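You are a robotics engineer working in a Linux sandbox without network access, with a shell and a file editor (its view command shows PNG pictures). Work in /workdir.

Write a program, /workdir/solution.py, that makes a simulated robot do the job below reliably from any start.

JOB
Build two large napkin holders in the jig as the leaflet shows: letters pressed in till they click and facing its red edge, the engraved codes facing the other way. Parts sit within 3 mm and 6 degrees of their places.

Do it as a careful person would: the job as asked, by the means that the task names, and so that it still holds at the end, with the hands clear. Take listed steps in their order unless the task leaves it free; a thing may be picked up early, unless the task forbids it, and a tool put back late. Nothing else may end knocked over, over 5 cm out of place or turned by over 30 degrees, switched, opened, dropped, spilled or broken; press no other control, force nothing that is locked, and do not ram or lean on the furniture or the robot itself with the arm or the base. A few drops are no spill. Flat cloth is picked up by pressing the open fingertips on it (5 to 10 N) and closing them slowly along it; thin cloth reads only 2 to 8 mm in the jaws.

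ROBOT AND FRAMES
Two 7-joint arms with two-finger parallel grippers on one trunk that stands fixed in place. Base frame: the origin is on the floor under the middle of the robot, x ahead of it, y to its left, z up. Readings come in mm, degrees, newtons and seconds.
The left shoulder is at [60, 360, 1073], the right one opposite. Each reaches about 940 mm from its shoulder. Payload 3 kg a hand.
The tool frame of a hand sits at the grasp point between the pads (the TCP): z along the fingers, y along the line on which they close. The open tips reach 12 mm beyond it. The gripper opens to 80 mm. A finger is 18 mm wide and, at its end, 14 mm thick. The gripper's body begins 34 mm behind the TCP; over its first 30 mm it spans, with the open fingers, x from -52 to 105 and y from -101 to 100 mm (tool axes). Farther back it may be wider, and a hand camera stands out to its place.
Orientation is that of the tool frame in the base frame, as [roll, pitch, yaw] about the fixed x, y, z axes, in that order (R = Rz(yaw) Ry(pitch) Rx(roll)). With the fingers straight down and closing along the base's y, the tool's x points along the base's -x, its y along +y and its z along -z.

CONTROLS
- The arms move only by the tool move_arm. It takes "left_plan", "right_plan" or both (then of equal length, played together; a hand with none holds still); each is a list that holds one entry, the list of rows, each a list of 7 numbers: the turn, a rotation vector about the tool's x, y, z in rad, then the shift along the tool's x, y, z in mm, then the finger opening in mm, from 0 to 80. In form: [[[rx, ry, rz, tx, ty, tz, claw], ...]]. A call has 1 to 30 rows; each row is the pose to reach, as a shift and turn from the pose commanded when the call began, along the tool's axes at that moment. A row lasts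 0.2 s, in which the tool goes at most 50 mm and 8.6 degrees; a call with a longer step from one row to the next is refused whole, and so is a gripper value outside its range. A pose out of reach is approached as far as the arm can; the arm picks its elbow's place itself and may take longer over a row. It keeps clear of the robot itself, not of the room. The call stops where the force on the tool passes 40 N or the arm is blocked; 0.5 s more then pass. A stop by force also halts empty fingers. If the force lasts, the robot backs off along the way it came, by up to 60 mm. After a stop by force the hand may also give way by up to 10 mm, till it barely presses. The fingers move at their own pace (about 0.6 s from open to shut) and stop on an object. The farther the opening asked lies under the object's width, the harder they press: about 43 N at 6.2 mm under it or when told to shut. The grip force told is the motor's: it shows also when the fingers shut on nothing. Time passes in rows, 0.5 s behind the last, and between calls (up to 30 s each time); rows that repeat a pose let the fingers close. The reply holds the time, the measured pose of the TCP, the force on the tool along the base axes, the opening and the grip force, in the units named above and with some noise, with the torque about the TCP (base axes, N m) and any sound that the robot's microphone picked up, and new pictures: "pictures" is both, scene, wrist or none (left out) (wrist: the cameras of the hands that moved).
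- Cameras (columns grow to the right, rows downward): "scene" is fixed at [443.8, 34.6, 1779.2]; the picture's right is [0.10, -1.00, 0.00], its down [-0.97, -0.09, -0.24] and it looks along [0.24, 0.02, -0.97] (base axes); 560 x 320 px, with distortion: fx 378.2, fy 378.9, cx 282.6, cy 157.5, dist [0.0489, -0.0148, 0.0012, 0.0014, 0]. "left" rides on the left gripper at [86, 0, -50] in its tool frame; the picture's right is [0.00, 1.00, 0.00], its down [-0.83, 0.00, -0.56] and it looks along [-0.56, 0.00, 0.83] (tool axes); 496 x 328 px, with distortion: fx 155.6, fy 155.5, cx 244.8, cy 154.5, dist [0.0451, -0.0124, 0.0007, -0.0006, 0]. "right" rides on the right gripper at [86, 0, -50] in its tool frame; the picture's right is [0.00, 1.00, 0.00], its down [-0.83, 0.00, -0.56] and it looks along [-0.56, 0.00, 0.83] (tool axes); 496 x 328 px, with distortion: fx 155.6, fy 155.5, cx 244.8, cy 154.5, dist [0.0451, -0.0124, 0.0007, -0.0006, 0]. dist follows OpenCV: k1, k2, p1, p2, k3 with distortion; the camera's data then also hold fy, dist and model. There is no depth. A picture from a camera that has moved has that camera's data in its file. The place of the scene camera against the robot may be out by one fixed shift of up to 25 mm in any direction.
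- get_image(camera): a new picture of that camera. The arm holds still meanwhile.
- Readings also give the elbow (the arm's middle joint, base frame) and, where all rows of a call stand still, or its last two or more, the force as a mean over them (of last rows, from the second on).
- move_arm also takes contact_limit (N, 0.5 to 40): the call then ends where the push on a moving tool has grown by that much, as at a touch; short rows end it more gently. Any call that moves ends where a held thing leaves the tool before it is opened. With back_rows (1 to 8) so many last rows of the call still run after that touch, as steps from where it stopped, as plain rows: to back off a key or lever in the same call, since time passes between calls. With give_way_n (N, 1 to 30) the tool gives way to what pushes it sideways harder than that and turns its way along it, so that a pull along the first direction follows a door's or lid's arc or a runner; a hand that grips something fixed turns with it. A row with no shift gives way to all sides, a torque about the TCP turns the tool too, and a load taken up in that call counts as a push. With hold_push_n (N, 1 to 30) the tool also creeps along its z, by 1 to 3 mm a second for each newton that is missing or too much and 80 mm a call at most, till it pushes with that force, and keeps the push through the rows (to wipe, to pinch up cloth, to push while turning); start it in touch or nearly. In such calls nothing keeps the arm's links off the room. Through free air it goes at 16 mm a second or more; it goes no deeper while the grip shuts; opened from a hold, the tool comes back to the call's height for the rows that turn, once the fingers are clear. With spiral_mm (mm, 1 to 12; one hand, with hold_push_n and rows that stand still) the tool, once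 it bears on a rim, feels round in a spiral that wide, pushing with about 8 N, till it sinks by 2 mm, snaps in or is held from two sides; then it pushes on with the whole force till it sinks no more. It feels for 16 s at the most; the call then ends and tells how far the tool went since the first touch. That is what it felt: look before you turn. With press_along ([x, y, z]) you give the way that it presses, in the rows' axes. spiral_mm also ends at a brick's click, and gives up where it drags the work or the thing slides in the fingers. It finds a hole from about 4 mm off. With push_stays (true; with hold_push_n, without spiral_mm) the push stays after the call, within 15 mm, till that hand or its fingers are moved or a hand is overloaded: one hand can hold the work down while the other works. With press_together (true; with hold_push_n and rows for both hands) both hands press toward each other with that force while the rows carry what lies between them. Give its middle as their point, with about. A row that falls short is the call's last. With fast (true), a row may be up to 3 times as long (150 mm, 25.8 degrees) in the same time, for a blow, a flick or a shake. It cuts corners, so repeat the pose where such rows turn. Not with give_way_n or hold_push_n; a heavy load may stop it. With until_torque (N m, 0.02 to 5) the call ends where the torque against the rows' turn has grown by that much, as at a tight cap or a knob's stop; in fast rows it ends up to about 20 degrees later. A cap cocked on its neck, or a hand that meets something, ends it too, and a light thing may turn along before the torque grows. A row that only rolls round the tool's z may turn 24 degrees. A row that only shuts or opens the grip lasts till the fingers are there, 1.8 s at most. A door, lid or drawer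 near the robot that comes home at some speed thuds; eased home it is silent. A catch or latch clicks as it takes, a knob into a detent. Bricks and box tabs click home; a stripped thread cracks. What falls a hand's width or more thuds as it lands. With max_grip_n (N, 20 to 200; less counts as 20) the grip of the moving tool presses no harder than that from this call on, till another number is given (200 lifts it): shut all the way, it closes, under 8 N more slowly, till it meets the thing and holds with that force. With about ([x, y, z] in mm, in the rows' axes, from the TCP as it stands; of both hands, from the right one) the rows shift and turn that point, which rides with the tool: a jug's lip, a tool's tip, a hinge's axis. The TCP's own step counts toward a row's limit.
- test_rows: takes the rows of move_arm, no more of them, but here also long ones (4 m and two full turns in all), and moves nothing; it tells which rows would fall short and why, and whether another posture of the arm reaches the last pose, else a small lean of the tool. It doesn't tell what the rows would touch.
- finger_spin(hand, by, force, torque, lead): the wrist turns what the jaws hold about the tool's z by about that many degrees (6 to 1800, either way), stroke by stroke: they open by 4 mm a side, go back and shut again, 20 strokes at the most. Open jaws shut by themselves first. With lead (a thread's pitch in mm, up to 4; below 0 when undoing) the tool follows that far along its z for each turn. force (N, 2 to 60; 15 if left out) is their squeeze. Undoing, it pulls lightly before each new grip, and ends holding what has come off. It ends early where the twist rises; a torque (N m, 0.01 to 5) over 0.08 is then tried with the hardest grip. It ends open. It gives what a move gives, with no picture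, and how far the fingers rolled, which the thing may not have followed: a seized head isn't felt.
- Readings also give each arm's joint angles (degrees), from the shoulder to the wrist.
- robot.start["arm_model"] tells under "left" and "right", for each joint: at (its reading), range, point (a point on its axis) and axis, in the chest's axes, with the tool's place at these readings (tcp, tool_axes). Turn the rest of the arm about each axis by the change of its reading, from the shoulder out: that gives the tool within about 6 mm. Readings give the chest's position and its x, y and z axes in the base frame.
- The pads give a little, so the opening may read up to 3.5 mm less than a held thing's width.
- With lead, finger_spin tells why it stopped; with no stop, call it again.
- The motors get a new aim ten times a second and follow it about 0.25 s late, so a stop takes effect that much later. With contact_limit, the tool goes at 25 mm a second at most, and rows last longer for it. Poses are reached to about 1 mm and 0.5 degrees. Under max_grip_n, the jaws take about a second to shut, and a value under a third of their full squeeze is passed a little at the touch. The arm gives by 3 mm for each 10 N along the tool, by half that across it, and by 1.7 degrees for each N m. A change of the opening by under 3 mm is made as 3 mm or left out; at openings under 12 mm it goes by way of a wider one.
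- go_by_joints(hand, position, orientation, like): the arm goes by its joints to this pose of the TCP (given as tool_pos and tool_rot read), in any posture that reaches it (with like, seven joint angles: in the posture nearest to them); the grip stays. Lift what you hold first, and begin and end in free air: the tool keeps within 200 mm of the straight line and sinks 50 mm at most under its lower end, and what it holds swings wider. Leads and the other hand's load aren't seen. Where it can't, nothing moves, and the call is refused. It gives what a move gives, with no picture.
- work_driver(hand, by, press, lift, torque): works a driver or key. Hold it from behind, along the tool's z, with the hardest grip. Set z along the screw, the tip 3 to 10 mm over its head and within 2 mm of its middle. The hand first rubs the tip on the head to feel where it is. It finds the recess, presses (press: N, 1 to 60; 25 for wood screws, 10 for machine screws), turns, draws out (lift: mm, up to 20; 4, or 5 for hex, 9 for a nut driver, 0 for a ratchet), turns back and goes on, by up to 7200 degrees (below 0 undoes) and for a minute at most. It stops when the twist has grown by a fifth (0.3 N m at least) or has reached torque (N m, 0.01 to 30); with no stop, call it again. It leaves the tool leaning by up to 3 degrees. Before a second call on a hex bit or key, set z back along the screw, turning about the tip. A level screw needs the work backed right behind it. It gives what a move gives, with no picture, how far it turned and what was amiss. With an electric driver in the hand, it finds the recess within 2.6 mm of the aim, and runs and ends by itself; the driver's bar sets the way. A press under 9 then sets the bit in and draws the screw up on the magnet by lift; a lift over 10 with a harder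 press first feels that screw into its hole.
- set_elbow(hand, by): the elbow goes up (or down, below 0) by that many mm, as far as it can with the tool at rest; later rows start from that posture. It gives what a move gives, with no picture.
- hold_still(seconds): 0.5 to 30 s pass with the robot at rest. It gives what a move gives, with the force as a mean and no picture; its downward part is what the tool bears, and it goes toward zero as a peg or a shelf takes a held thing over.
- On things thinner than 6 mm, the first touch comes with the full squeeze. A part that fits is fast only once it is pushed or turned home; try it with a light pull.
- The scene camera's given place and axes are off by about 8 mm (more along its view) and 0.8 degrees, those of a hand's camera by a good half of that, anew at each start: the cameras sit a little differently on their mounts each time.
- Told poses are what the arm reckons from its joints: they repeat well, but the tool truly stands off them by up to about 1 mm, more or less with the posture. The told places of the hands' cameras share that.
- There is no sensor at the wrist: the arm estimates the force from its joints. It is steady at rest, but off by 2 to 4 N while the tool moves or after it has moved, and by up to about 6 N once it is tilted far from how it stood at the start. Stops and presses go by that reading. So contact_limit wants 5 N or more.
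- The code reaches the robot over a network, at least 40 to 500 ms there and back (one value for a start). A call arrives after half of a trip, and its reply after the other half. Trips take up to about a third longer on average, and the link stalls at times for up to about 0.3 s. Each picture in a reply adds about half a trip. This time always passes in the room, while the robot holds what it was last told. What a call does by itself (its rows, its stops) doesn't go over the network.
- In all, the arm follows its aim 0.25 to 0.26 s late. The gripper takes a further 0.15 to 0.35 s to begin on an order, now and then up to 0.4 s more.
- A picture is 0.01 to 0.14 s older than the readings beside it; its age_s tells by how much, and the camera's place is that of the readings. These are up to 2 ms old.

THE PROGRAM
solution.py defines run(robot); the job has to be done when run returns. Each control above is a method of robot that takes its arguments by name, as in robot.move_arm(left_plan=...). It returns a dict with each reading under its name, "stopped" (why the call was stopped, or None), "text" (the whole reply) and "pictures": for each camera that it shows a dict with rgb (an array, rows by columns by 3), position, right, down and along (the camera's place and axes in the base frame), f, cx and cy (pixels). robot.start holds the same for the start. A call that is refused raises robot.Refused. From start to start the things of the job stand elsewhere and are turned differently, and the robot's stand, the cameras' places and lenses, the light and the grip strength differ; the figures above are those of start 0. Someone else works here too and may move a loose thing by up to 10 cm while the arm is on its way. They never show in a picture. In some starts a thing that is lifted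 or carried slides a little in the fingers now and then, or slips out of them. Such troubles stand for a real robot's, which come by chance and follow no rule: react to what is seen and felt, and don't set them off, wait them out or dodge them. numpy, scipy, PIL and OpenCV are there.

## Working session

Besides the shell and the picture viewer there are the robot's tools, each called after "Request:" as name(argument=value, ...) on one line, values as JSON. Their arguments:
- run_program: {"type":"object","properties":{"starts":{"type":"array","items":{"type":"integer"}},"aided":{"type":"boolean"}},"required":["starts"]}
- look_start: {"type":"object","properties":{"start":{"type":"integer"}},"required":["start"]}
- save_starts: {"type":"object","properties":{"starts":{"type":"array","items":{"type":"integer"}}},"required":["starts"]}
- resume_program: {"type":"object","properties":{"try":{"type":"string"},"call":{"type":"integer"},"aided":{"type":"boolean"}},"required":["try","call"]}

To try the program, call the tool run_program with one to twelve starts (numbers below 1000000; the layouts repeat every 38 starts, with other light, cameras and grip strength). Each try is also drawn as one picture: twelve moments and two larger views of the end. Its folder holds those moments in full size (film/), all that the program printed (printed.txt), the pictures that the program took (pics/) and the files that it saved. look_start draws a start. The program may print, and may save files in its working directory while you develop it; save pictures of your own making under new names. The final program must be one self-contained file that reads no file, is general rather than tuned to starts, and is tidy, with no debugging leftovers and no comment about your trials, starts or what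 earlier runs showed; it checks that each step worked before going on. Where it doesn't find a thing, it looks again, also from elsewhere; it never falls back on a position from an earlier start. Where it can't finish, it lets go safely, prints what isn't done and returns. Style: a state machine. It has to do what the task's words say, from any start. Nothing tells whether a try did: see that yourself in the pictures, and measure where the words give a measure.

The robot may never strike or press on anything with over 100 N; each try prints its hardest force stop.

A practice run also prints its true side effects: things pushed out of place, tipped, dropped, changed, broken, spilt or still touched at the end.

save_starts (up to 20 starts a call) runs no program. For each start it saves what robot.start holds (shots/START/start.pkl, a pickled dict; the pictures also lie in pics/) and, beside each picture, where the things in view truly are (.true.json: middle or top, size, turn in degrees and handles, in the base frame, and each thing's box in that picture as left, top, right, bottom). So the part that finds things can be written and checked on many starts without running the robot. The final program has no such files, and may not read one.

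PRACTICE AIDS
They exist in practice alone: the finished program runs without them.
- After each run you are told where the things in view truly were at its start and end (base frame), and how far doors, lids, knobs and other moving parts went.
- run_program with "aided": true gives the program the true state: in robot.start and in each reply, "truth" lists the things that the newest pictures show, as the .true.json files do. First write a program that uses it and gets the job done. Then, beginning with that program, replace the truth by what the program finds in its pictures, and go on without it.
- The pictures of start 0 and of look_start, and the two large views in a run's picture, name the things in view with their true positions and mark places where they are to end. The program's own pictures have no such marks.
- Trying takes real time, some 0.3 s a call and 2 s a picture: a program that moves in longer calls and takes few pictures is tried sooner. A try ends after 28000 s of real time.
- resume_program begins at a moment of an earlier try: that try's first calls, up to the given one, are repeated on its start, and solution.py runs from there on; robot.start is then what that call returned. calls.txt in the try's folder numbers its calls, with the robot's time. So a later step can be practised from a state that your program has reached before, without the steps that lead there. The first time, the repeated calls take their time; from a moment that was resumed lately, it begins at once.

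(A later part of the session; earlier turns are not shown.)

Request:
run_program(starts=[1,5,7,11,12,19,14,15,16,17,18,20], aided=true)

```text
start 1: the program ran to its end; ended at 3560 s after 2381 calls; force stops 1, the hardest at 40 N; side effects: nh sign00 is still touched; picture: runs/079_start1/film.png
truly, at the start (base frame, mm): large slotted foot middle [555.0, 320.0, 758.0], turned -90.0 degrees; large engraved plate middle [645.0, 320.0, 804.0], turned -90.0 degrees; large drilled plate middle [778.0, 320.0, 797.0], turned -90.0 degrees; large slotted foot middle [555.0, -310.0, 758.0], turned -90.0 degrees; large engraved plate middle [645.0, -310.0, 804.0], turned -90.0 degrees; large drilled plate middle [778.0, -310.0, 797.0], turned -90.0 degrees; large letter k middle [626.0, 146.0, 755.0], turned -90.0 degrees; large letter n middle [626.0, 74.0, 755.0], turned -90.0 degrees; large digit eight middle [558.0, 110.0, 755.0], turned -90.0 degrees; large digit five middle [558.0, 162.0, 755.0], turned -90.0 degrees; large digit eight middle [558.0, 58.0, 755.0], turned -90.0 degrees; large letter k middle [626.0, -136.0, 755.0], turned -90.0 degrees; large letter n middle [626.0, -64.0, 755.0], turned -90.0 degrees; large digit eight middle [558.0, -48.0, 755.0], turned -90.0 degrees; large digit five middle [558.0, -152.0, 755.0], turned -90.0 degrees; large digit eight middle [558.0, -100.0, 755.0], turned -90.0 degrees
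truly, at the end (base frame, mm): large slotted foot middle [758.0, 99.0, 757.0], turned -87.0 degrees; large engraved plate middle [645.0, 320.0, 804.0], turned -90.0 degrees; large drilled plate middle [733.0, -90.0, 805.0], turned -90.0 degrees; large slotted foot middle [755.0, -90.0, 753.0], turned -90.0 degrees; large engraved plate middle [645.0, -310.0, 804.0], turned -90.0 degrees; large drilled plate middle [801.0, 102.0, 761.0], turned -88.0 degrees; large letter k middle [722.0, 111.0, 828.0], turned -82.0 degrees; large digit eight middle [781.0, 125.0, 768.0], turned -88.0 degrees; large digit five middle [781.0, 103.0, 769.0], turned -88.0 degrees; large digit eight middle [871.0, 128.0, 745.0], turned -170.0 degrees; large letter k middle [626.0, -136.0, 755.0], turned -90.0 degrees; large letter n middle [614.0, -73.0, 755.0], turned -90.0 degrees; large digit five middle [558.0, -152.0, 755.0], turned -90.0 degrees; napkin holder leaflet middle [997.0, 93.0, 873.0], turned -81.0 degrees
stopped

start 5: the program ran to its end; ended at 3405 s after 1872 calls; force stops 1, the hardest at 40 N; side effects: none; picture: runs/079_start5/film.png
truly, at the start (base frame, mm): large slotted foot middle [505.0, 420.0, 758.0], turned -90.0 degrees; large engraved plate middle [595.0, 420.0, 804.0], turned -90.0 degrees; large drilled plate middle [728.0, 420.0, 797.0], turned -90.0 degrees; large slotted foot middle [505.0, -210.0, 758.0], turned -90.0 degrees; large engraved plate middle [595.0, -210.0, 804.0], turned -90.0 degrees; large drilled plate middle [727.0, -210.0, 797.0], turned -90.0 degrees; large letter k middle [576.0, 246.0, 755.0], turned -90.0 degrees; large letter n middle [576.0, 174.0, 755.0], turned -90.0 degrees; large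 digit eight middle [508.0, 210.0, 755.0], turned -90.0 degrees; large digit five middle [508.0, 262.0, 755.0], turned -90.0 degrees; large digit eight middle [508.0, 158.0, 755.0], turned -90.0 degrees; large letter k middle [576.0, -36.0, 755.0], turned -90.0 degrees; large letter n middle [576.0, 36.0, 755.0], turned -90.0 degrees; large digit eight middle [508.0, 52.0, 755.0], turned -90.0 degrees; large digit five middle [508.0, -52.0, 755.0], turned -90.0 degrees; large digit eight middle [508.0, 0.0, 755.0], turned -90.0 degrees
truly, at the end (base frame, mm): large slotted foot middle [705.0, 200.0, 753.0], turned -90.0 degrees; large engraved plate middle [595.0, 420.0, 804.0], turned -90.0 degrees; large drilled plate middle [683.0, 9.0, 805.0], turned -89.0 degrees; large slotted foot middle [705.0, 9.0, 753.0], turned -90.0 degrees; large engraved plate middle [595.0, -210.0, 804.0], turned -90.0 degrees; large drilled plate middle [683.0, 201.0, 805.0], turned -91.0 degrees; large letter n middle [679.0, 182.0, 830.0], turned -91.0 degrees; large digit eight middle [679.0, 179.0, 785.0], turned -91.0 degrees; large letter k middle [679.0, 30.0, 830.0], turned -89.0 degrees; large letter n middle [680.0, -10.0, 830.0], turned -89.0 degrees; large digit eight middle [679.0, 32.0, 785.0], turned -89.0 degrees; napkin holder leaflet middle [928.0, 117.0, 873.0], turned -91.0 degrees
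stopped

start 7: the program ran to its end; ended at 2324 s after 1239 calls; force stops 0; side effects: none; picture: runs/079_start7/film.png
truly, at the start (base frame, mm): large slotted foot middle [555.0, 420.0, 758.0], turned -90.0 degrees; large engraved plate middle [645.0, 420.0, 804.0], turned -90.0 degrees; large drilled plate middle [778.0, 420.0, 797.0], turned -90.0 degrees; large slotted foot middle [555.0, -210.0, 758.0], turned -90.0 degrees; large engraved plate middle [645.0, -210.0, 804.0], turned -90.0 degrees; large drilled plate middle [777.0, -210.0, 797.0], turned -90.0 degrees; large letter k middle [626.0, 246.0, 755.0], turned -90.0 degrees; large letter n middle [626.0, 174.0, 755.0], turned -90.0 degrees; large digit eight middle [558.0, 210.0, 755.0], turned -90.0 degrees; large digit five middle [558.0, 262.0, 755.0], turned -90.0 degrees; large digit eight middle [558.0, 158.0, 755.0], turned -90.0 degrees; large letter k middle [626.0, -36.0, 755.0], turned -90.0 degrees; large letter n middle [626.0, 36.0, 755.0], turned -90.0 degrees; large digit eight middle [558.0, 52.0, 755.0], turned -90.0 degrees; large digit five middle [558.0, -52.0, 755.0], turned -90.0 degrees; large digit eight middle [558.0, 0.0, 755.0], turned -90.0 degrees
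truly, at the end (base frame, mm): large slotted foot middle [755.0, 200.0, 753.0], turned -90.0 degrees; large engraved plate middle [777.0, 199.0, 806.0], turned 89.0 degrees; large drilled plate middle [733.0, 9.0, 805.0], turned -89.0 degrees; large slotted foot middle [755.0, 10.0, 753.0], turned -90.0 degrees; large engraved plate middle [777.0, 10.0, 806.0], turned 91.0 degrees; large drilled plate middle [733.0, 200.0, 805.0], turned -91.0 degrees; large letter k middle [730.0, 221.0, 830.0], turned -91.0 degrees; large letter n middle [729.0, 181.0, 830.0], turned -91.0 degrees; large digit eight middle [730.0, 223.0, 785.0], turned -91.0 degrees; large digit five middle [729.0, 201.0, 785.0], turned -91.0 degrees; large digit eight middle [729.0, 178.0, 785.0], turned -91.0 degrees; large letter k middle [729.0, 30.0, 830.0], turned -89.0 degrees; large letter n middle [730.0, -10.0, 830.0], turned -89.0 degrees; large digit eight middle [730.0, -13.0, 785.0], turned -89.0 degrees; large digit five middle [729.0, 10.0, 785.0], turned -89.0 degrees; large digit eight middle [729.0, 32.0, 785.0], turned -89.0 degrees
Both napkin holders are built.

start 11: the program ran to its end; ended at 2477 s after 1212 calls; force stops 0; side effects: none; picture: runs/079_start11/film.png
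truly, at the start (base frame, mm): large slotted foot middle [605.0, 220.0, 758.0], turned -90.0 degrees; large engraved plate middle [695.0, 220.0, 804.0], turned -90.0 degrees; large drilled plate middle [828.0, 220.0, 797.0], turned -90.0 degrees; large slotted foot middle [605.0, -410.0, 758.0], turned -90.0 degrees; large engraved plate middle [695.0, -410.0, 804.0], turned -90.0 degrees; large drilled plate middle [828.0, -410.0, 797.0], turned -90.0 degrees; large letter k middle [676.0, 46.0, 755.0], turned -90.0 degrees; large letter n middle [676.0, -26.0, 755.0], turned -90.0 degrees; large digit eight middle [608.0, 10.0, 755.0], turned -90.0 degrees; large digit five middle [608.0, 62.0, 755.0], turned -90.0 degrees; large digit eight middle [608.0, -42.0, 755.0], turned -90.0 degrees; large letter k middle [676.0, -236.0, 755.0], turned -90.0 degrees; large letter n middle [676.0, -164.0, 755.0], turned -90.0 degrees; large digit eight middle [608.0, -148.0, 755.0], turned -90.0 degrees; large digit five middle [608.0, -252.0, 755.0], turned -90.0 degrees; large digit eight middle [608.0, -200.0, 755.0], turned -90.0 degrees
truly, at the end (base frame, mm): large slotted foot middle [805.0, 0.0, 753.0], turned -90.0 degrees; large engraved plate middle [827.0, 0.0, 806.0], turned 90.0 degrees; large drilled plate middle [783.0, -191.0, 805.0], turned -90.0 degrees; large slotted foot middle [805.0, -190.0, 753.0], turned -90.0 degrees; large engraved plate middle [828.0, -190.0, 806.0], turned 90.0 degrees; large drilled plate middle [783.0, 1.0, 805.0], turned -90.0 degrees; large letter k middle [780.0, 21.0, 830.0], turned -90.0 degrees; large letter n middle [779.0, -18.0, 830.0], turned -90.0 degrees; large digit eight middle [780.0, 24.0, 785.0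], turned -90.0 degrees; large digit five middle [779.0, 1.0, 785.0], turned -90.0 degrees; large digit eight middle [779.0, -21.0, 785.0], turned -90.0 degrees; large letter k middle [779.0, -170.0, 830.0], turned -90.0 degrees; large letter n middle [780.0, -210.0, 830.0], turned -90.0 degrees; large digit eight middle [780.0, -212.0, 785.0], turned -90.0 degrees; large digit eight middle [779.0, -167.0, 785.0], turned -90.0 degrees
Both napkin holders are built.

start 12: the program ran to its end; ended at 3405 s after 1783 calls; force stops 2, the hardest at 45 N; side effects: none; picture: runs/079_start12/film.png
truly, at the start (base frame, mm): large slotted foot middle [605.0, 420.0, 758.0], turned -90.0 degrees; large engraved plate middle [695.0, 420.0, 804.0], turned -90.0 degrees; large drilled plate middle [828.0, 420.0, 797.0], turned -90.0 degrees; large slotted foot middle [605.0, -210.0, 758.0], turned -90.0 degrees; large engraved plate middle [695.0, -210.0, 804.0], turned -90.0 degrees; large drilled plate middle [828.0, -210.0, 797.0], turned -90.0 degrees; large letter k middle [676.0, 246.0, 755.0], turned -90.0 degrees; large letter n middle [676.0, 174.0, 755.0], turned -90.0 degrees; large digit eight middle [608.0, 210.0, 755.0], turned -90.0 degrees; large digit five middle [608.0, 262.0, 755.0], turned -90.0 degrees; large digit eight middle [608.0, 158.0, 755.0], turned -90.0 degrees; large letter k middle [676.0, -36.0, 755.0], turned -90.0 degrees; large letter n middle [676.0, 36.0, 755.0], turned -90.0 degrees; large digit eight middle [608.0, 52.0, 755.0], turned -90.0 degrees; large digit five middle [608.0, -52.0, 755.0], turned -90.0 degrees; large digit eight middle [608.0, 0.0, 755.0], turned -90.0 degrees
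truly, at the end (base frame, mm): large slotted foot middle [805.0, 200.0, 753.0], turned -90.0 degrees; large engraved plate middle [695.0, 420.0, 804.0], turned -90.0 degrees; large drilled plate middle [782.0, 10.0, 805.0], turned -90.0 degrees; large slotted foot middle [805.0, 10.0, 753.0], turned -90.0 degrees; large engraved plate middle [695.0, -210.0, 804.0], turned -90.0 degrees; large drilled plate middle [783.0, 201.0, 805.0], turned -91.0 degrees; large letter k middle [579.0, 325.0, 745.0], turned -120.0 degrees; large letter n middle [570.0, 291.0, 746.0], turned 167.0 degrees; large digit eight middle [780.0, 224.0, 785.0], turned -91.0 degrees; large digit five middle [779.0, 202.0, 785.0], turned -91.0 degrees; large digit eight middle [779.0, 179.0, 785.0], turned -91.0 degrees; large letter k middle [676.0, -36.0, 755.0], turned -90.0 degrees; large letter n middle [664.0, 27.0, 755.0], turned -89.0 degrees; large digit eight middle [608.0, 52.0, 755.0], turned -90.0 degrees; large digit five middle [608.0, -52.0, 755.0], turned -90.0 degrees; large digit eight middle [608.0, 0.0, 755.0], turned -90.0 degrees
stopped

start 19: the program ran to its end; ended at 3403 s after 1719 calls; force stops 0; side effects: none; picture: runs/079_start19/film.png
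truly, at the start (base frame, mm): large slotted foot middle [505.0, 270.0, 758.0], turned -90.0 degrees; large engraved plate middle [595.0, 270.0, 804.0], turned -90.0 degrees; large drilled plate middle [728.0, 270.0, 797.0], turned -90.0 degrees; large slotted foot middle [505.0, -360.0, 758.0], turned -90.0 degrees; large engraved plate middle [595.0, -360.0, 804.0], turned -90.0 degrees; large drilled plate middle [727.0, -360.0, 797.0], turned -90.0 degrees; large letter k middle [576.0, 96.0, 755.0], turned -90.0 degrees; large letter n middle [576.0, 24.0, 755.0], turned -90.0 degrees; large digit eight middle [508.0, 60.0, 755.0], turned -90.0 degrees; large digit five middle [508.0, 112.0, 755.0], turned -90.0 degrees; large digit eight middle [508.0, 8.0, 755.0], turned -90.0 degrees; large letter k middle [576.0, -186.0, 755.0], turned -90.0 degrees; large letter n middle [576.0, -114.0, 755.0], turned -90.0 degrees; large digit eight middle [508.0, -98.0, 755.0], turned -90.0 degrees; large digit five middle [508.0, -202.0, 755.0], turned -90.0 degrees; large digit eight middle [508.0, -150.0, 755.0], turned -90.0 degrees
truly, at the end (base frame, mm): large slotted foot middle [705.0, 50.0, 753.0], turned -90.0 degrees; large engraved plate middle [595.0, 270.0, 804.0], turned -90.0 degrees; large drilled plate middle [683.0, -141.0, 805.0], turned -89.0 degrees; large slotted foot middle [705.0, -140.0, 753.0], turned -90.0 degrees; large engraved plate middle [595.0, -360.0, 804.0], turned -90.0 degrees; large drilled plate middle [683.0, 51.0, 805.0], turned -91.0 degrees; large letter k middle [680.0, 71.0, 830.0], turned -91.0 degrees; large letter n middle [679.0, 32.0, 830.0], turned -91.0 degrees; large digit eight middle [680.0, 74.0, 785.0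], turned -91.0 degrees; large digit five middle [679.0, 52.0, 785.0], turned -91.0 degrees; large digit eight middle [679.0, 29.0, 785.0], turned -91.0 degrees; large letter k middle [679.0, -120.0, 830.0], turned -89.0 degrees; large letter n middle [680.0, -160.0, 830.0], turned -89.0 degrees; large digit eight middle [680.0, -163.0, 785.0], turned -89.0 degrees; large digit five middle [679.0, -140.0, 785.0], turned -89.0 degrees; large digit eight middle [679.0, -118.0, 785.0], turned -89.0 degrees
stopped

start 14: the program ran to its end; ended at 2219 s after 1141 calls; force stops 0; side effects: none; picture: runs/079_start14/film.png
truly, at the start (base frame, mm): large slotted foot middle [605.0, 270.0, 758.0], turned -90.0 degrees; large engraved plate middle [695.0, 270.0, 804.0], turned -90.0 degrees; large drilled plate middle [828.0, 270.0, 797.0], turned -90.0 degrees; large slotted foot middle [605.0, -360.0, 758.0], turned -90.0 degrees; large engraved plate middle [695.0, -360.0, 804.0], turned -90.0 degrees; large drilled plate middle [828.0, -360.0, 797.0], turned -90.0 degrees; large letter k middle [676.0, 96.0, 755.0], turned -90.0 degrees; large letter n middle [676.0, 24.0, 755.0], turned -90.0 degrees; large digit eight middle [608.0, 60.0, 755.0], turned -90.0 degrees; large digit five middle [608.0, 112.0, 755.0], turned -90.0 degrees; large digit eight middle [608.0, 8.0, 755.0], turned -90.0 degrees; large letter k middle [676.0, -186.0, 755.0], turned -90.0 degrees; large letter n middle [676.0, -114.0, 755.0], turned -90.0 degrees; large digit eight middle [608.0, -98.0, 755.0], turned -90.0 degrees; large digit five middle [608.0, -202.0, 755.0], turned -90.0 degrees; large digit eight middle [608.0, -150.0, 755.0], turned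 -90.0 degrees
truly, at the end (base frame, mm): large slotted foot middle [805.0, 50.0, 753.0], turned -90.0 degrees; large engraved plate middle [827.0, 50.0, 806.0], turned 90.0 degrees; large drilled plate middle [783.0, -140.0, 805.0], turned -89.0 degrees; large slotted foot middle [805.0, -140.0, 753.0], turned -90.0 degrees; large engraved plate middle [827.0, -139.0, 806.0], turned 90.0 degrees; large drilled plate middle [783.0, 51.0, 805.0], turned -90.0 degrees; large letter k middle [780.0, 71.0, 830.0], turned -90.0 degrees; large letter n middle [779.0, 32.0, 830.0], turned -90.0 degrees; large letter k middle [779.0, -120.0, 830.0], turned -89.0 degrees; large letter n middle [780.0, -159.0, 830.0], turned -89.0 degrees
Not done: the right drilled plate is not seen in its slots

start 15: the program ran to its end; ended at 2174 s after 1257 calls; force stops 0; side effects: none; picture: runs/079_start15/film.png
truly, at the start (base frame, mm): large slotted foot middle [605.0, 270.0, 758.0], turned -90.0 degrees; large engraved plate middle [695.0, 270.0, 804.0], turned -90.0 degrees; large drilled plate middle [828.0, 270.0, 797.0], turned -90.0 degrees; large slotted foot middle [605.0, -360.0, 758.0], turned -90.0 degrees; large engraved plate middle [695.0, -360.0, 804.0], turned -90.0 degrees; large drilled plate middle [828.0, -360.0, 797.0], turned -90.0 degrees; large letter k middle [676.0, 96.0, 755.0], turned -90.0 degrees; large letter n middle [676.0, 24.0, 755.0], turned -90.0 degrees; large digit eight middle [608.0, 60.0, 755.0], turned -90.0 degrees; large digit five middle [608.0, 112.0, 755.0], turned -90.0 degrees; large digit eight middle [608.0, 8.0, 755.0], turned -90.0 degrees; large letter k middle [676.0, -186.0, 755.0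], turned -90.0 degrees; large letter n middle [676.0, -114.0, 755.0], turned -90.0 degrees; large digit eight middle [608.0, -98.0, 755.0], turned -90.0 degrees; large digit five middle [608.0, -202.0, 755.0], turned -90.0 degrees; large digit eight middle [608.0, -150.0, 755.0], turned -90.0 degrees
truly, at the end (base frame, mm): large slotted foot middle [805.0, 50.0, 753.0], turned -90.0 degrees; large engraved plate middle [827.0, 49.0, 806.0], turned 89.0 degrees; large drilled plate middle [783.0, -141.0, 805.0], turned -89.0 degrees; large slotted foot middle [805.0, -140.0, 753.0], turned -90.0 degrees; large engraved plate middle [827.0, -140.0, 806.0], turned 90.0 degrees; large drilled plate middle [783.0, 50.0, 805.0], turned -91.0 degrees; large letter k middle [780.0, 71.0, 830.0], turned -91.0 degrees; large letter n middle [779.0, 31.0, 830.0], turned -91.0 degrees; large digit eight middle [780.0, 74.0, 785.0], turned -91.0 degrees; large digit five middle [779.0, 51.0, 785.0], turned -91.0 degrees; large digit eight middle [779.0, 29.0, 785.0], turned -91.0 degrees; large letter k middle [779.0, -120.0, 830.0], turned -89.0 degrees; large letter n middle [780.0, -160.0, 830.0], turned -89.0 degrees; large digit eight middle [780.0, -163.0, 785.0], turned -89.0 degrees; large digit five middle [779.0, -140.0, 785.0], turned -89.0 degrees; large digit eight middle [779.0, -118.0, 785.0], turned -89.0 degrees
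Both napkin holders are built.

start 16: the program ran to its end; ended at 3421 s after 1693 calls; force stops 0; side effects: none; picture: runs/079_start16/film.png
truly, at the start (base frame, mm): large slotted foot middle [555.0, 420.0, 758.0], turned -90.0 degrees; large engraved plate middle [645.0, 420.0, 804.0], turned -90.0 degrees; large drilled plate middle [778.0, 420.0, 797.0], turned -90.0 degrees; large slotted foot middle [555.0, -210.0, 758.0], turned -90.0 degrees; large engraved plate middle [645.0, -210.0, 804.0], turned -90.0 degrees; large drilled plate middle [777.0, -210.0, 797.0], turned -90.0 degrees; large letter k middle [626.0, 246.0, 755.0], turned -90.0 degrees; large letter n middle [626.0, 174.0, 755.0], turned -90.0 degrees; large digit eight middle [558.0, 210.0, 755.0], turned -90.0 degrees; large digit five middle [558.0, 262.0, 755.0], turned -90.0 degrees; large digit eight middle [558.0, 158.0, 755.0], turned -90.0 degrees; large letter k middle [626.0, -36.0, 755.0], turned -90.0 degrees; large letter n middle [626.0, 36.0, 755.0], turned -90.0 degrees; large digit eight middle [558.0, 52.0, 755.0], turned -90.0 degrees; large digit five middle [558.0, -52.0, 755.0], turned -90.0 degrees; large digit eight middle [558.0, 0.0, 755.0], turned -90.0 degrees
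truly, at the end (base frame, mm): large slotted foot middle [755.0, 200.0, 753.0], turned -90.0 degrees; large engraved plate middle [645.0, 420.0, 804.0], turned -90.0 degrees; large drilled plate middle [733.0, 9.0, 805.0], turned -90.0 degrees; large slotted foot middle [755.0, 9.0, 753.0], turned -90.0 degrees; large engraved plate middle [645.0, -210.0, 804.0], turned -90.0 degrees; large drilled plate middle [733.0, 201.0, 805.0], turned -91.0 degrees; large letter k middle [730.0, 221.0, 830.0], turned -91.0 degrees; large letter n middle [729.0, 182.0, 830.0], turned -91.0 degrees; large letter k middle [531.0, -117.0, 745.0], turned -93.0 degrees; large letter n middle [614.0, 28.0, 755.0], turned -90.0 degrees
stopped

start 17: the program ran to its end; ended at 2578 s after 1469 calls; force stops 0; side effects: none; picture: runs/079_start17/film.png
truly, at the start (base frame, mm): large slotted foot middle [655.0, 370.0, 758.0], turned -90.0 degrees; large engraved plate middle [745.0, 370.0, 804.0], turned -90.0 degrees; large drilled plate middle [878.0, 370.0, 797.0], turned -90.0 degrees; large slotted foot middle [655.0, -260.0, 758.0], turned -90.0 degrees; large engraved plate middle [745.0, -260.0, 804.0], turned -90.0 degrees; large drilled plate middle [878.0, -260.0, 797.0], turned -90.0 degrees; large letter k middle [726.0, 196.0, 755.0], turned -90.0 degrees; large letter n middle [726.0, 124.0, 755.0], turned -90.0 degrees; large digit eight middle [658.0, 160.0, 755.0], turned -90.0 degrees; large digit five middle [658.0, 212.0, 755.0], turned -90.0 degrees; large digit eight middle [658.0, 108.0, 755.0], turned -90.0 degrees; large letter k middle [726.0, -86.0, 755.0], turned -90.0 degrees; large letter n middle [726.0, -14.0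, 755.0], turned -90.0 degrees; large digit eight middle [658.0, 2.0, 755.0], turned -90.0 degrees; large digit five middle [658.0, -102.0, 755.0], turned -90.0 degrees; large digit eight middle [658.0, -50.0, 755.0], turned -90.0 degrees
truly, at the end (base frame, mm): large slotted foot middle [855.0, 150.0, 753.0], turned -90.0 degrees; large engraved plate middle [877.0, 149.0, 806.0], turned 90.0 degrees; large drilled plate middle [833.0, -40.0, 805.0], turned -90.0 degrees; large slotted foot middle [855.0, -40.0, 753.0], turned -90.0 degrees; large engraved plate middle [877.0, -39.0, 806.0], turned 90.0 degrees; large drilled plate middle [833.0, 150.0, 805.0], turned -91.0 degrees; large letter k middle [830.0, 171.0, 830.0], turned -91.0 degrees; large letter n middle [829.0, 131.0, 830.0], turned -91.0 degrees; large digit eight middle [830.0, 173.0, 785.0], turned -91.0 degrees; large digit eight middle [829.0, 128.0, 785.0], turned -91.0 degrees; large letter k middle [829.0, -19.0, 830.0], turned -90.0 degrees; large letter n middle [829.0, -59.0, 830.0], turned -90.0 degrees; large digit eight middle [829.0, -17.0, 785.0], turned -90.0 degrees
Both napkin holders are built.

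start 18: the program ran to its end; ended at 3729 s after 2378 calls; force stops 1, the hardest at 42 N; side effects: none; picture: runs/079_start18/film.png
truly, at the start (base frame, mm): large slotted foot middle [605.0, 270.0, 758.0], turned -90.0 degrees; large engraved plate middle [695.0, 270.0, 804.0], turned -90.0 degrees; large drilled plate middle [828.0, 270.0, 797.0], turned -90.0 degrees; large slotted foot middle [605.0, -360.0, 758.0], turned -90.0 degrees; large engraved plate middle [695.0, -360.0, 804.0], turned -90.0 degrees; large drilled plate middle [827.0, -360.0, 797.0], turned -90.0 degrees; large letter k middle [676.0, 96.0, 755.0], turned -90.0 degrees; large letter n middle [676.0, 24.0, 755.0], turned -90.0 degrees; large digit eight middle [608.0, 60.0, 755.0], turned -90.0 degrees; large digit five middle [608.0, 112.0, 755.0], turned -90.0 degrees; large digit eight middle [608.0, 8.0, 755.0], turned -90.0 degrees; large letter k middle [676.0, -186.0, 755.0], turned -90.0 degrees; large letter n middle [676.0, -114.0, 755.0], turned -90.0 degrees; large digit eight middle [608.0, -98.0, 755.0], turned -90.0 degrees; large digit five middle [608.0, -202.0, 755.0], turned -90.0 degrees; large digit eight middle [608.0, -150.0, 755.0], turned -90.0 degrees
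truly, at the end (base frame, mm): large slotted foot middle [805.0, 50.0, 753.0], turned -90.0 degrees; large engraved plate middle [695.0, 270.0, 804.0], turned -90.0 degrees; large drilled plate middle [761.0, 286.0, 777.0], turned -90.0 degrees; large slotted foot middle [805.0, -140.0, 753.0], turned -90.0 degrees; large engraved plate middle [695.0, -360.0, 804.0], turned -90.0 degrees; large drilled plate middle [768.0, 292.0, 794.0], turned 0.0 degrees; large letter k middle [663.0, 97.0, 756.0], turned -105.0 degrees; large letter n middle [663.0, 14.0, 755.0], turned -89.0 degrees; large digit eight middle [608.0, 60.0, 755.0], turned -90.0 degrees; large digit five middle [608.0, 112.0, 755.0], turned -90.0 degrees; large digit eight middle [608.0, 8.0, 755.0], turned -90.0 degrees; large letter k middle [676.0, -186.0, 755.0], turned -90.0 degrees; large letter n middle [665.0, -123.0, 755.0], turned -90.0 degrees; large digit eight middle [608.0, -98.0, 755.0], turned -90.0 degrees; large digit five middle [608.0, -202.0, 755.0], turned -90.0 degrees; large digit eight middle [608.0, -150.0, 755.0], turned -90.0 degrees
stopped

start 20: the program ran to its end; ended at 3928 s after 2357 calls; force stops 0; side effects: none; picture: runs/079_start20/film.png
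truly, at the start (base frame, mm): large slotted foot middle [605.0, 270.0, 758.0], turned -90.0 degrees; large engraved plate middle [695.0, 270.0, 804.0], turned -90.0 degrees; large drilled plate middle [828.0, 270.0, 797.0], turned -90.0 degrees; large slotted foot middle [605.0, -360.0, 758.0], turned -90.0 degrees; large engraved plate middle [695.0, -360.0, 804.0], turned -90.0 degrees; large drilled plate middle [828.0, -360.0, 797.0], turned -90.0 degrees; large letter k middle [676.0, 96.0, 755.0], turned -90.0 degrees; large letter n middle [676.0, 24.0, 755.0], turned -90.0 degrees; large digit eight middle [608.0, 60.0, 755.0], turned -90.0 degrees; large digit five middle [608.0, 112.0, 755.0], turned -90.0 degrees; large digit eight middle [608.0, 8.0, 755.0], turned -90.0 degrees; large letter k middle [676.0, -186.0, 755.0], turned -90.0 degrees; large letter n middle [676.0, -114.0, 755.0], turned -90.0 degrees; large digit eight middle [608.0, -98.0, 755.0], turned -90.0 degrees; large digit five middle [608.0, -202.0, 755.0], turned -90.0 degrees; large digit eight middle [608.0, -150.0, 755.0], turned -90.0 degrees
truly, at the end (base frame, mm): large slotted foot middle [805.0, 50.0, 753.0], turned -90.0 degrees; large engraved plate middle [695.0, 270.0, 804.0], turned -90.0 degrees; large drilled plate middle [838.0, -138.0, 760.0], turned -91.0 degrees; large slotted foot middle [805.0, -140.0, 753.0], turned -90.0 degrees; large drilled plate middle [781.0, 51.0, 806.0], turned -91.0 degrees; large letter k middle [777.0, 72.0, 830.0], turned -91.0 degrees; large letter n middle [776.0, 32.0, 830.0], turned -91.0 degrees; large digit eight middle [778.0, 74.0, 785.0], turned -91.0 degrees; large digit five middle [778.0, 52.0, 785.0], turned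 -91.0 degrees; large digit eight middle [169.0, 30.0, 51.0], turned 52.0 degrees; large letter k middle [863.0, -117.0, 755.0], turned -90.0 degrees; large letter n middle [830.0, -120.0, 771.0], turned 8.0 degrees; large digit eight middle [819.0, -159.0, 769.0], turned -91.0 degrees; large digit five middle [819.0, -137.0, 769.0], turned -90.0 degrees; napkin holder leaflet middle [1073.0, -139.0, 873.0], turned -83.0 degrees
stopped
```

```bash
cd /workdir && python3 dev/sum1.py 079 | cut -c1-330 | head -150
```

```text
## s/079_start1 
  left_last_8: |83(0.0,0.2) 4N 6.8 P35- P34- P4- !40 N <85 INST it did not click> off
  S:left_last_8: l X.12 X.23 l X.14 X.06 l l X.31 X.25 l X.10 X.07 l X.49 X.13 l X.21 X.14 l X.15 X.09 <150 SEAR it was not found> / l X.06 X.08 l X.09 X.18 l X.10 X.10 l l X.10 X.08 l X.36 X.24 l X.14 X.07 l X.13 X.09 <215 SEAR it was not found> / l X.12 X.10 l X.10 X.12 l l X.06 X.12 l X.18 X.06 l X.16 X.09 l X.35 X.05 l X.11 
  left_K: |351(0.0,0.2) P4- |352(0.0,-1.0) P-1- |353(0.0,1.4) P0- |354(0.0,-2.2) P0- |355(0.0,2.6) P1- |356(0.0,-3.4) P-0- |357(1.2,0.2) P2- |358(-1.2,0.2) P2- <358 INST its pins did not find their holes>
  end 3560 s stopped
## /079_start11 
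  left_N: <94 INST it has slid in the fingers> L-0.0
  end 2469 s Both napkin holders are built.
## /079_start12 
  left_K: |89(0.0,0.2) P29- <90 INST it has slid in the fingers> L0.4
  S:left_K: X.98 M94l17(-223,-224,2) L1.0 / X.98 M98l16(-224,-224,4) L-0.4 / X.98 M102l17(-223,-224,2) L0.8 / X.98 M106l16(-224,-224,4) L0.2 / X.99 M110l16(-222,-224,2) L0.6 / X.97 M114l17(-224,-224,4) <114 REST there was no room for the fingers> / X.92 M117l14(-222,-224,2) L0.0 / X.98 M121l14(-223,-224,2) L1.3 / X.93 M125l14(-2
  left_N: !lost <175 INST slip left hand>
  S:left_N: l X.95 M182l77(-222,-224,-8) L8.2 / X.89 M186r52(-228,-200,21) L4.3 / l X.23 X.20 l X.40 X.94 M203l1(-61,-141,12) <203 REST the left hand did not get hold of it> / X.91 M206l4(-61,-141,12) <206 REST the left hand did not get hold of it> / X.89 M209l-1(-61,-141,12) !45 N <209 REST the left hand did not get hold of it>
  end 3405 s stopped
## /079_start14 
  right_K: INJ <120 TAKE slip right hand>
  end 2211 s Not done: the right drilled plate is not seen in its slots
## /079_start15 
  left_5: INJ <72 INST slip left hand>
  S:left_5: l X.80 X.79 M82l51(-214,-224,6) L-0.2 / X.95 M86l3(-157,-198,12) L2.8 / X.93
  end 2167 s Both napkin holders are built.
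## /079_start16 
  right_5: INJ <104 INST slip right hand>
  S:right_5: l X.87 M111l13(157,-198,12) L0.2 / X.93
  right_K: |134(0.0,0.2) P27- <135 INST it has slid in the fingers> L0.1
  S:right_K: X.90 M139r17(221,-224,2) L-0.2 / X.94 M143l16(220,-224,4) L0.2 / X.92 M147l17(221,-224,2) L1.1 / X.95 M151r17(141,-130,12) L0.9 / X.95 M155r21(141,-130,15) L-0.0 / X.94
  right_K: |164(0.0,0.2) P29- |165(0.0,-1.0) P28- |166(0.0,1.4) P29- |167(0.0,-2.2) P27- |168(0.0,2.6) P27- <169 INST it has slid in the fingers> L-0.1
  S:right_K: X.95 M173r12(221,-224,2) L-0.1 / X.92 M177r12(219,-224,6) L0.1 / X.96 M181l11(222,-224,2) L-0.0 / X.95 M185r11(220,-224,4) L-0.1 / X.95 M189l9(223,-224,2) L0.8 / X.96 M193l10(219,-224,6) L0.2 /
  end 3421 s stopped
## /079_start17 
  left_first_8: INJ <66 INST slip left hand>
  S:left_first_8: l X.86 M73l38(-222,-225,3) L2.4 / X.91 M77l0(-105,-197,12) L3.2 / X.74 X.78 M84l3(-105,-197,12) L2.7 / X.94
  left_last_8: INJ <103 INST slip left hand>
  S:left_last_8: l X.93 M110r47(-222,-213,3) !reach:the arm is stretched; sho !reach:joint 2 at its end (1 is  !reach:joint 2 at its end (1 is  !reach:joint 2 at its end (1 is  !reach:joint 2 at its end (1 is  !reach:joint 2 at its end (1 is  L-0.3 off / X.83 M114l13(-53,-197,12) L0.3 / X.94
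  end 2572 s Both napkin holders are built.
## /079_start18 
  left_drilled_plate: !lost <53 INST the right arm was stopped (stopped in row 3 (lef> <53 RECO slip left hand>
  S:left_drilled_plate: l X.87 M61l87(-316,15,64) off off <61 REST the left arm did not get to its pose> L0.5 / X.69 X.70 NUDGE / X.68 X.19 l X.70 X.70 NUDGE / X.51 X.23 l X.69 X.71 NUDGE / X.49 X.18 l X.22 X.70 NUDGE / X.16 X.68 M122l80(-315,14,59) L0.7 / X.73 X.78 M129l81(-313,17,67) L0.1 / X.77 X.74 M136l79(-315,14,60) L1.2 /
  right_drilled_plate: off !42 N <337 TAKE the left arm was stopped (stopped in row 2 (left>
  right_drilled_plate: <338 FIND it is not where it was expected>
  S:right_drilled_plate: X.50 X.49 M344l4(-316,23,50) <344 REST the left hand did not get hold of it> / X.17 X.20 l X.15 X.19 l X.13 X.14 l X.17 X.10 l X.26 X.16 l X.32 X.17 l off off X.29 off X.19 l X.47 X.15 l X.13 X.11 <417 SEAR it was not found>
  end 3729 s stopped
## /079_start19 
  right_foot: d d d d d d
  left_last_8: INJ <79 INST slip left hand>
  S:left_last_8: l X.87 M86l70(224,-211,8) L0.1 / !reach:joint 6 at its end (1 is  off !reach:joint 6 at its end (1 is  off X.86 u u u M90r15(-53,-197,12) <90 REST there was no room for the fingers> / X.64 X.75 u M96r14(-53,-197,12) !lost <97 REST slip right hand> / X.98 M100r2(-53,-197,12) L0.2 / X.77 X.80
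  right_last_8: !lost <139 INST slip right hand>
  S:right_last_8: l l X.36 X.08 l X.06 X.10 l X.86 M161r12(53,-198,12) L1.9 / X.88
  right_K: INJ <174 INST slip right hand>
  S:right_K: l X.84 M181r29(141,-130,12) L4.7 / X.95
  right_N: |195(0.0,0.2) 8N 12.0 |197(0.0,-1.0) 7N 11.6 |199(0.0,1.4) 4N 7.9 7N 8.2 7N 8.7 |203(0.0,-2.2) 7N 11.6 |205(0.0,2.6) 8N 11.4 |207(0.0,-3.4) 8N 11.5 |209(1.2,0.2) 8N 11.4 <211 INST it has slid in the fingers> L0.1
  end 3403 s stopped
## /079_start20 
  left_last_8: !lost <80 INST slip left hand>
  S:left_last_8: l X.95 M87l13(-53,-198,12) !lost <87 REST slip left hand> / l X.92 M94r45(-222,-213,3) !lost <94 REST slip right hand> / l l X.22 X.10 l l l l l l <141 SEAR it was not found> / l l l l X.15 X.05 l l l l X.13 X.07 <191 SEAR it was not found>
  right_N: |233(0.0,0.2) 0N 7.2 2N 7.3 4N 7.3 7N 7.5 P2- P1- P-0- <237 INST it did not click>
  S:right_N: l X.95 M244r101(222,-224,-3) L0.5 / X.95 M248l52(222,-201,19) L1.0 / l X.97 M256r0(77,-141,12) L0.2 / X.97
  right_N: |266(0.0,0.2) 2N 22.8 2N 17.7 1N 16.2 1N 14.5 |271(0.0,-1.0) 1N -5.4 P21- P20- P19- <272 INST it did not click>
  S:right_N: X.17 X.20 l X.11 X.22 l X.14 X.09 l X.13 X.16 l X.06 X.10 l X.25 X.24 l X.29 X.28 l X.24 X.24 l X.22 X.21 <346 SEAR it was not found>
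  end 3928 s stopped
## s/079_start5 
  left_first_8: INJ <66 INST slip left hand>
  S:left_first_8: l X.90 M73l12(-105,-198,12) L1.5 / X.90 M77l3(-105,-198,12) L6.6 / X.90
  right_K: !lost <137 INST slip right hand>
  S:right_K: l X.85 NUDGE / X.85 M147r24(141,-130,12) <147 REST the right hand did not get hold of it> off / X.85 NUDGE / X.90 NUDGE / X.92 NUDGE / X.94 NUDGE / X.93 NUDGE / X.93 NUDGE !40 N / X.93 NUDGE / X.83 NUDGE / X.92 M174l7(141,-130,12) !lost <174 REST slip left hand> / X.93 NUDGE / X.95 NUDGE / X.82 NUDGE / X.90 NUDGE / 
  right_N: <200 FIND it does not lie on its rails>
  end 3405 s stopped
## s/079_start7 
  left_last_8: INJ <80 INST slip left hand>
  S:left_last_8: l X.86 M87l19(-53,-198,12) L0.8 / X.85
  right_N: |139(0.0,0.2) 1N 8.9 5N 9.2 7N 8.6 |143(0.0,-1.0) 4N 9.4 4N 8.8 |146(0.0,1.4) 5N 10.3 |148(0.0,-2.2) 5N 10.4 |150(0.0,2.6) 5N 10.9 |152(0.0,-3.4) 6N 10.7 |154(1.2,0.2) 2N 9.4 2N 7.7 5N 7.2 P17c
  right_engraved_plate: !reach:joint 5, 6 at its end (1  off !reach:joint 5, 6 at its end (1  off i
  end 2317 s Both napkin holders are built.
```

```bash
cd /workdir && wc -l src/*.py dev/dbg.py dev/inj.py && cat dev/mk.sh && cat src/8_job.py
```

```text
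   186 src/1_geometry.py
   265 src/2_vision.py
   310 src/3_arm.py
   290 src/4_kit.py
   322 src/5_plates.py
   265 src/6_chars.py
   483 src/7_rescue.py
   147 src/8_job.py
    85 dev/dbg.py
    23 dev/inj.py
  2376 total
#!/bin/bash
# mk.sh [files] : solution.py from src + debug + files
cd /workdir; cat src/[1-9]_*.py dev/dbg.py "$@" > solution.py; python3 -m py_compile solution.py && echo ok


# ---------------------------------------------------------------- the job

class State(Enum):
    SURVEY = auto()             # find the jig, the cameras' mounts and the pockets
    CHOOSE = auto()             # decide which part is next
    SEARCH = auto()             # look for a part that has gone astray
    RESTOCK = auto()            # move it toward its home
    FIND = auto()               # look at the part at its home
    TAKE = auto()
    INSTALL = auto()
    RECOVER = auto()            # get clear after a step has failed
    INSPECT = auto()            # see that the plates stand upright
    FINISH = auto()
    DONE = auto()


MOST_FAILURES, MOST_MOVES = 12, 20              # for one part


class Job:
    def __init__(self, robot):
        self.robot = robot
        self.arms = [Arm(robot, 'left'), Arm(robot, 'right')]
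        self.kits, self.parts, self.faults = [], [], []
        self.part = self.failed_in = None
        self.failures = 0

    def run(self, state=State.SURVEY):
        while state is not State.DONE:
            checkpoint(self, state)  # note
            try:
                state = getattr(self, state.name.lower())()
            except (Failed, self.robot.Refused) as trouble:
                note('FAILED', state.name, self.part.name if self.part else '', trouble)
                print(f'{state.name.lower()} ({self.part.name if self.part else "the job"}): {trouble}')
                state = self.after_failure(state)
        self.report()

    def after_failure(self, state):
        self.failed_in = state
        if state is State.FINISH:
            return State.DONE
        if self.part:
            self.part.failures += 1
            return State.RECOVER if self.part.failures < MOST_FAILURES + 4 else State.FINISH
        self.failures += 1
        return state if self.failures < 3 else State.FINISH

    def survey(self):
        park(self.arms)
        for arm in self.arms:
            arm.grip(80)
        jig = find_jig(self.arms[0])
        self.kits = left, right = [Kit(*arms, jig) for arms in (self.arms, self.arms[::-1])]
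        for kit in self.kits:
            kit.helper.park()
            kit.calibrate()
            kit.measure_pocket()
        left.list_parts(right)
        right.list_parts(left)
        self.parts = [left.foot, right.foot, left.front, right.front, *left.characters, *right.characters, left.rear, right.rear]
        return State.CHOOSE

    def choose(self):
        """Parts that have gone astray come first. One that keeps failing waits till the others have made room."""
        astray = [part for part in self.parts if part.status is Status.ASTRAY]
        ready = [part for part in self.parts if part.status is Status.WAITING and part.due]
        self.part = min(astray + ready, key=lambda part: part.failures // 5, default=None)
        return State.SEARCH if self.part in astray else State.FIND if self.part else State.INSPECT

    def others(self):
        """The parts whose places are known."""
        return [part for part in self.parts if part.status in (Status.WAITING, Status.FITTED)]

    def search(self):
        part = self.part
        park(self.arms)
        part.recheck()
        if part.status is Status.ASTRAY:
            Search(part, self.kits, self.others()).run()
            part.classify()
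        if part.status is Status.ASTRAY and part.moves >= MOST_MOVES:
            part.status = Status.LEFT
        return State.RESTOCK if part.status is Status.ASTRAY else State.CHOOSE

    def restock(self):
        self.part.moves += 1
        Restock(self.part, self.kits, self.others()).run()
        return State.INSTALL if self.part.status is Status.HELD else State.SEARCH

    def find(self):
        self.part.find()
        return State.TAKE

    def take(self):
        self.part.take()
        return State.INSTALL

    def install(self):
        self.part.install()
        return State.CHOOSE

    def recover(self):
        part = self.part
        part.back_off()
        again = self.failed_in is State.INSTALL and part.failures % part.tries_per_grip and part.failures < MOST_FAILURES
        for arm in self.arms:
            if arm.load and again:
                return State.INSTALL
            if arm.load:
                Restock(part, self.kits, self.others()).put_aside(arm)
        if part.failures >= MOST_FAILURES and part.status is not Status.FITTED:
            part.status = Status.LEFT
        park(self.arms)
        return State.CHOOSE

    def inspect(self):
        for kit in self.kits:
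            plates = [plate for plate in (kit.front, kit.rear) if plate.status is Status.FITTED]
            for attempt in range(3 if plates else 0):
                view = kit.overhead()
                self.faults += [f'the {plate.name} is not seen in its slots' for plate in plates if not plate.stands(view)]
                plates = [plate for plate in plates if abs(plate.lean(plate.pose)) > (2.4 if attempt else 1.6)]
                if not plates:
                    break
                for plate in plates:
                    if attempt < 2:
                        plate.straighten()
                    else:
                        self.faults.append(f'the {plate.name} leans')
        return State.FINISH

    def finish(self):
        park(self.arms)
        return State.DONE

    def report(self):
        faults = [f'the {part.name} is not fitted' for part in self.parts if part.status is not Status.FITTED] + self.faults
        if not self.parts:
            faults.append('nothing was built')
        print('Not done: ' + '; '.join(faults) if faults else 'Both napkin holders are built.')


def run(robot):
    Job(robot).run()
```

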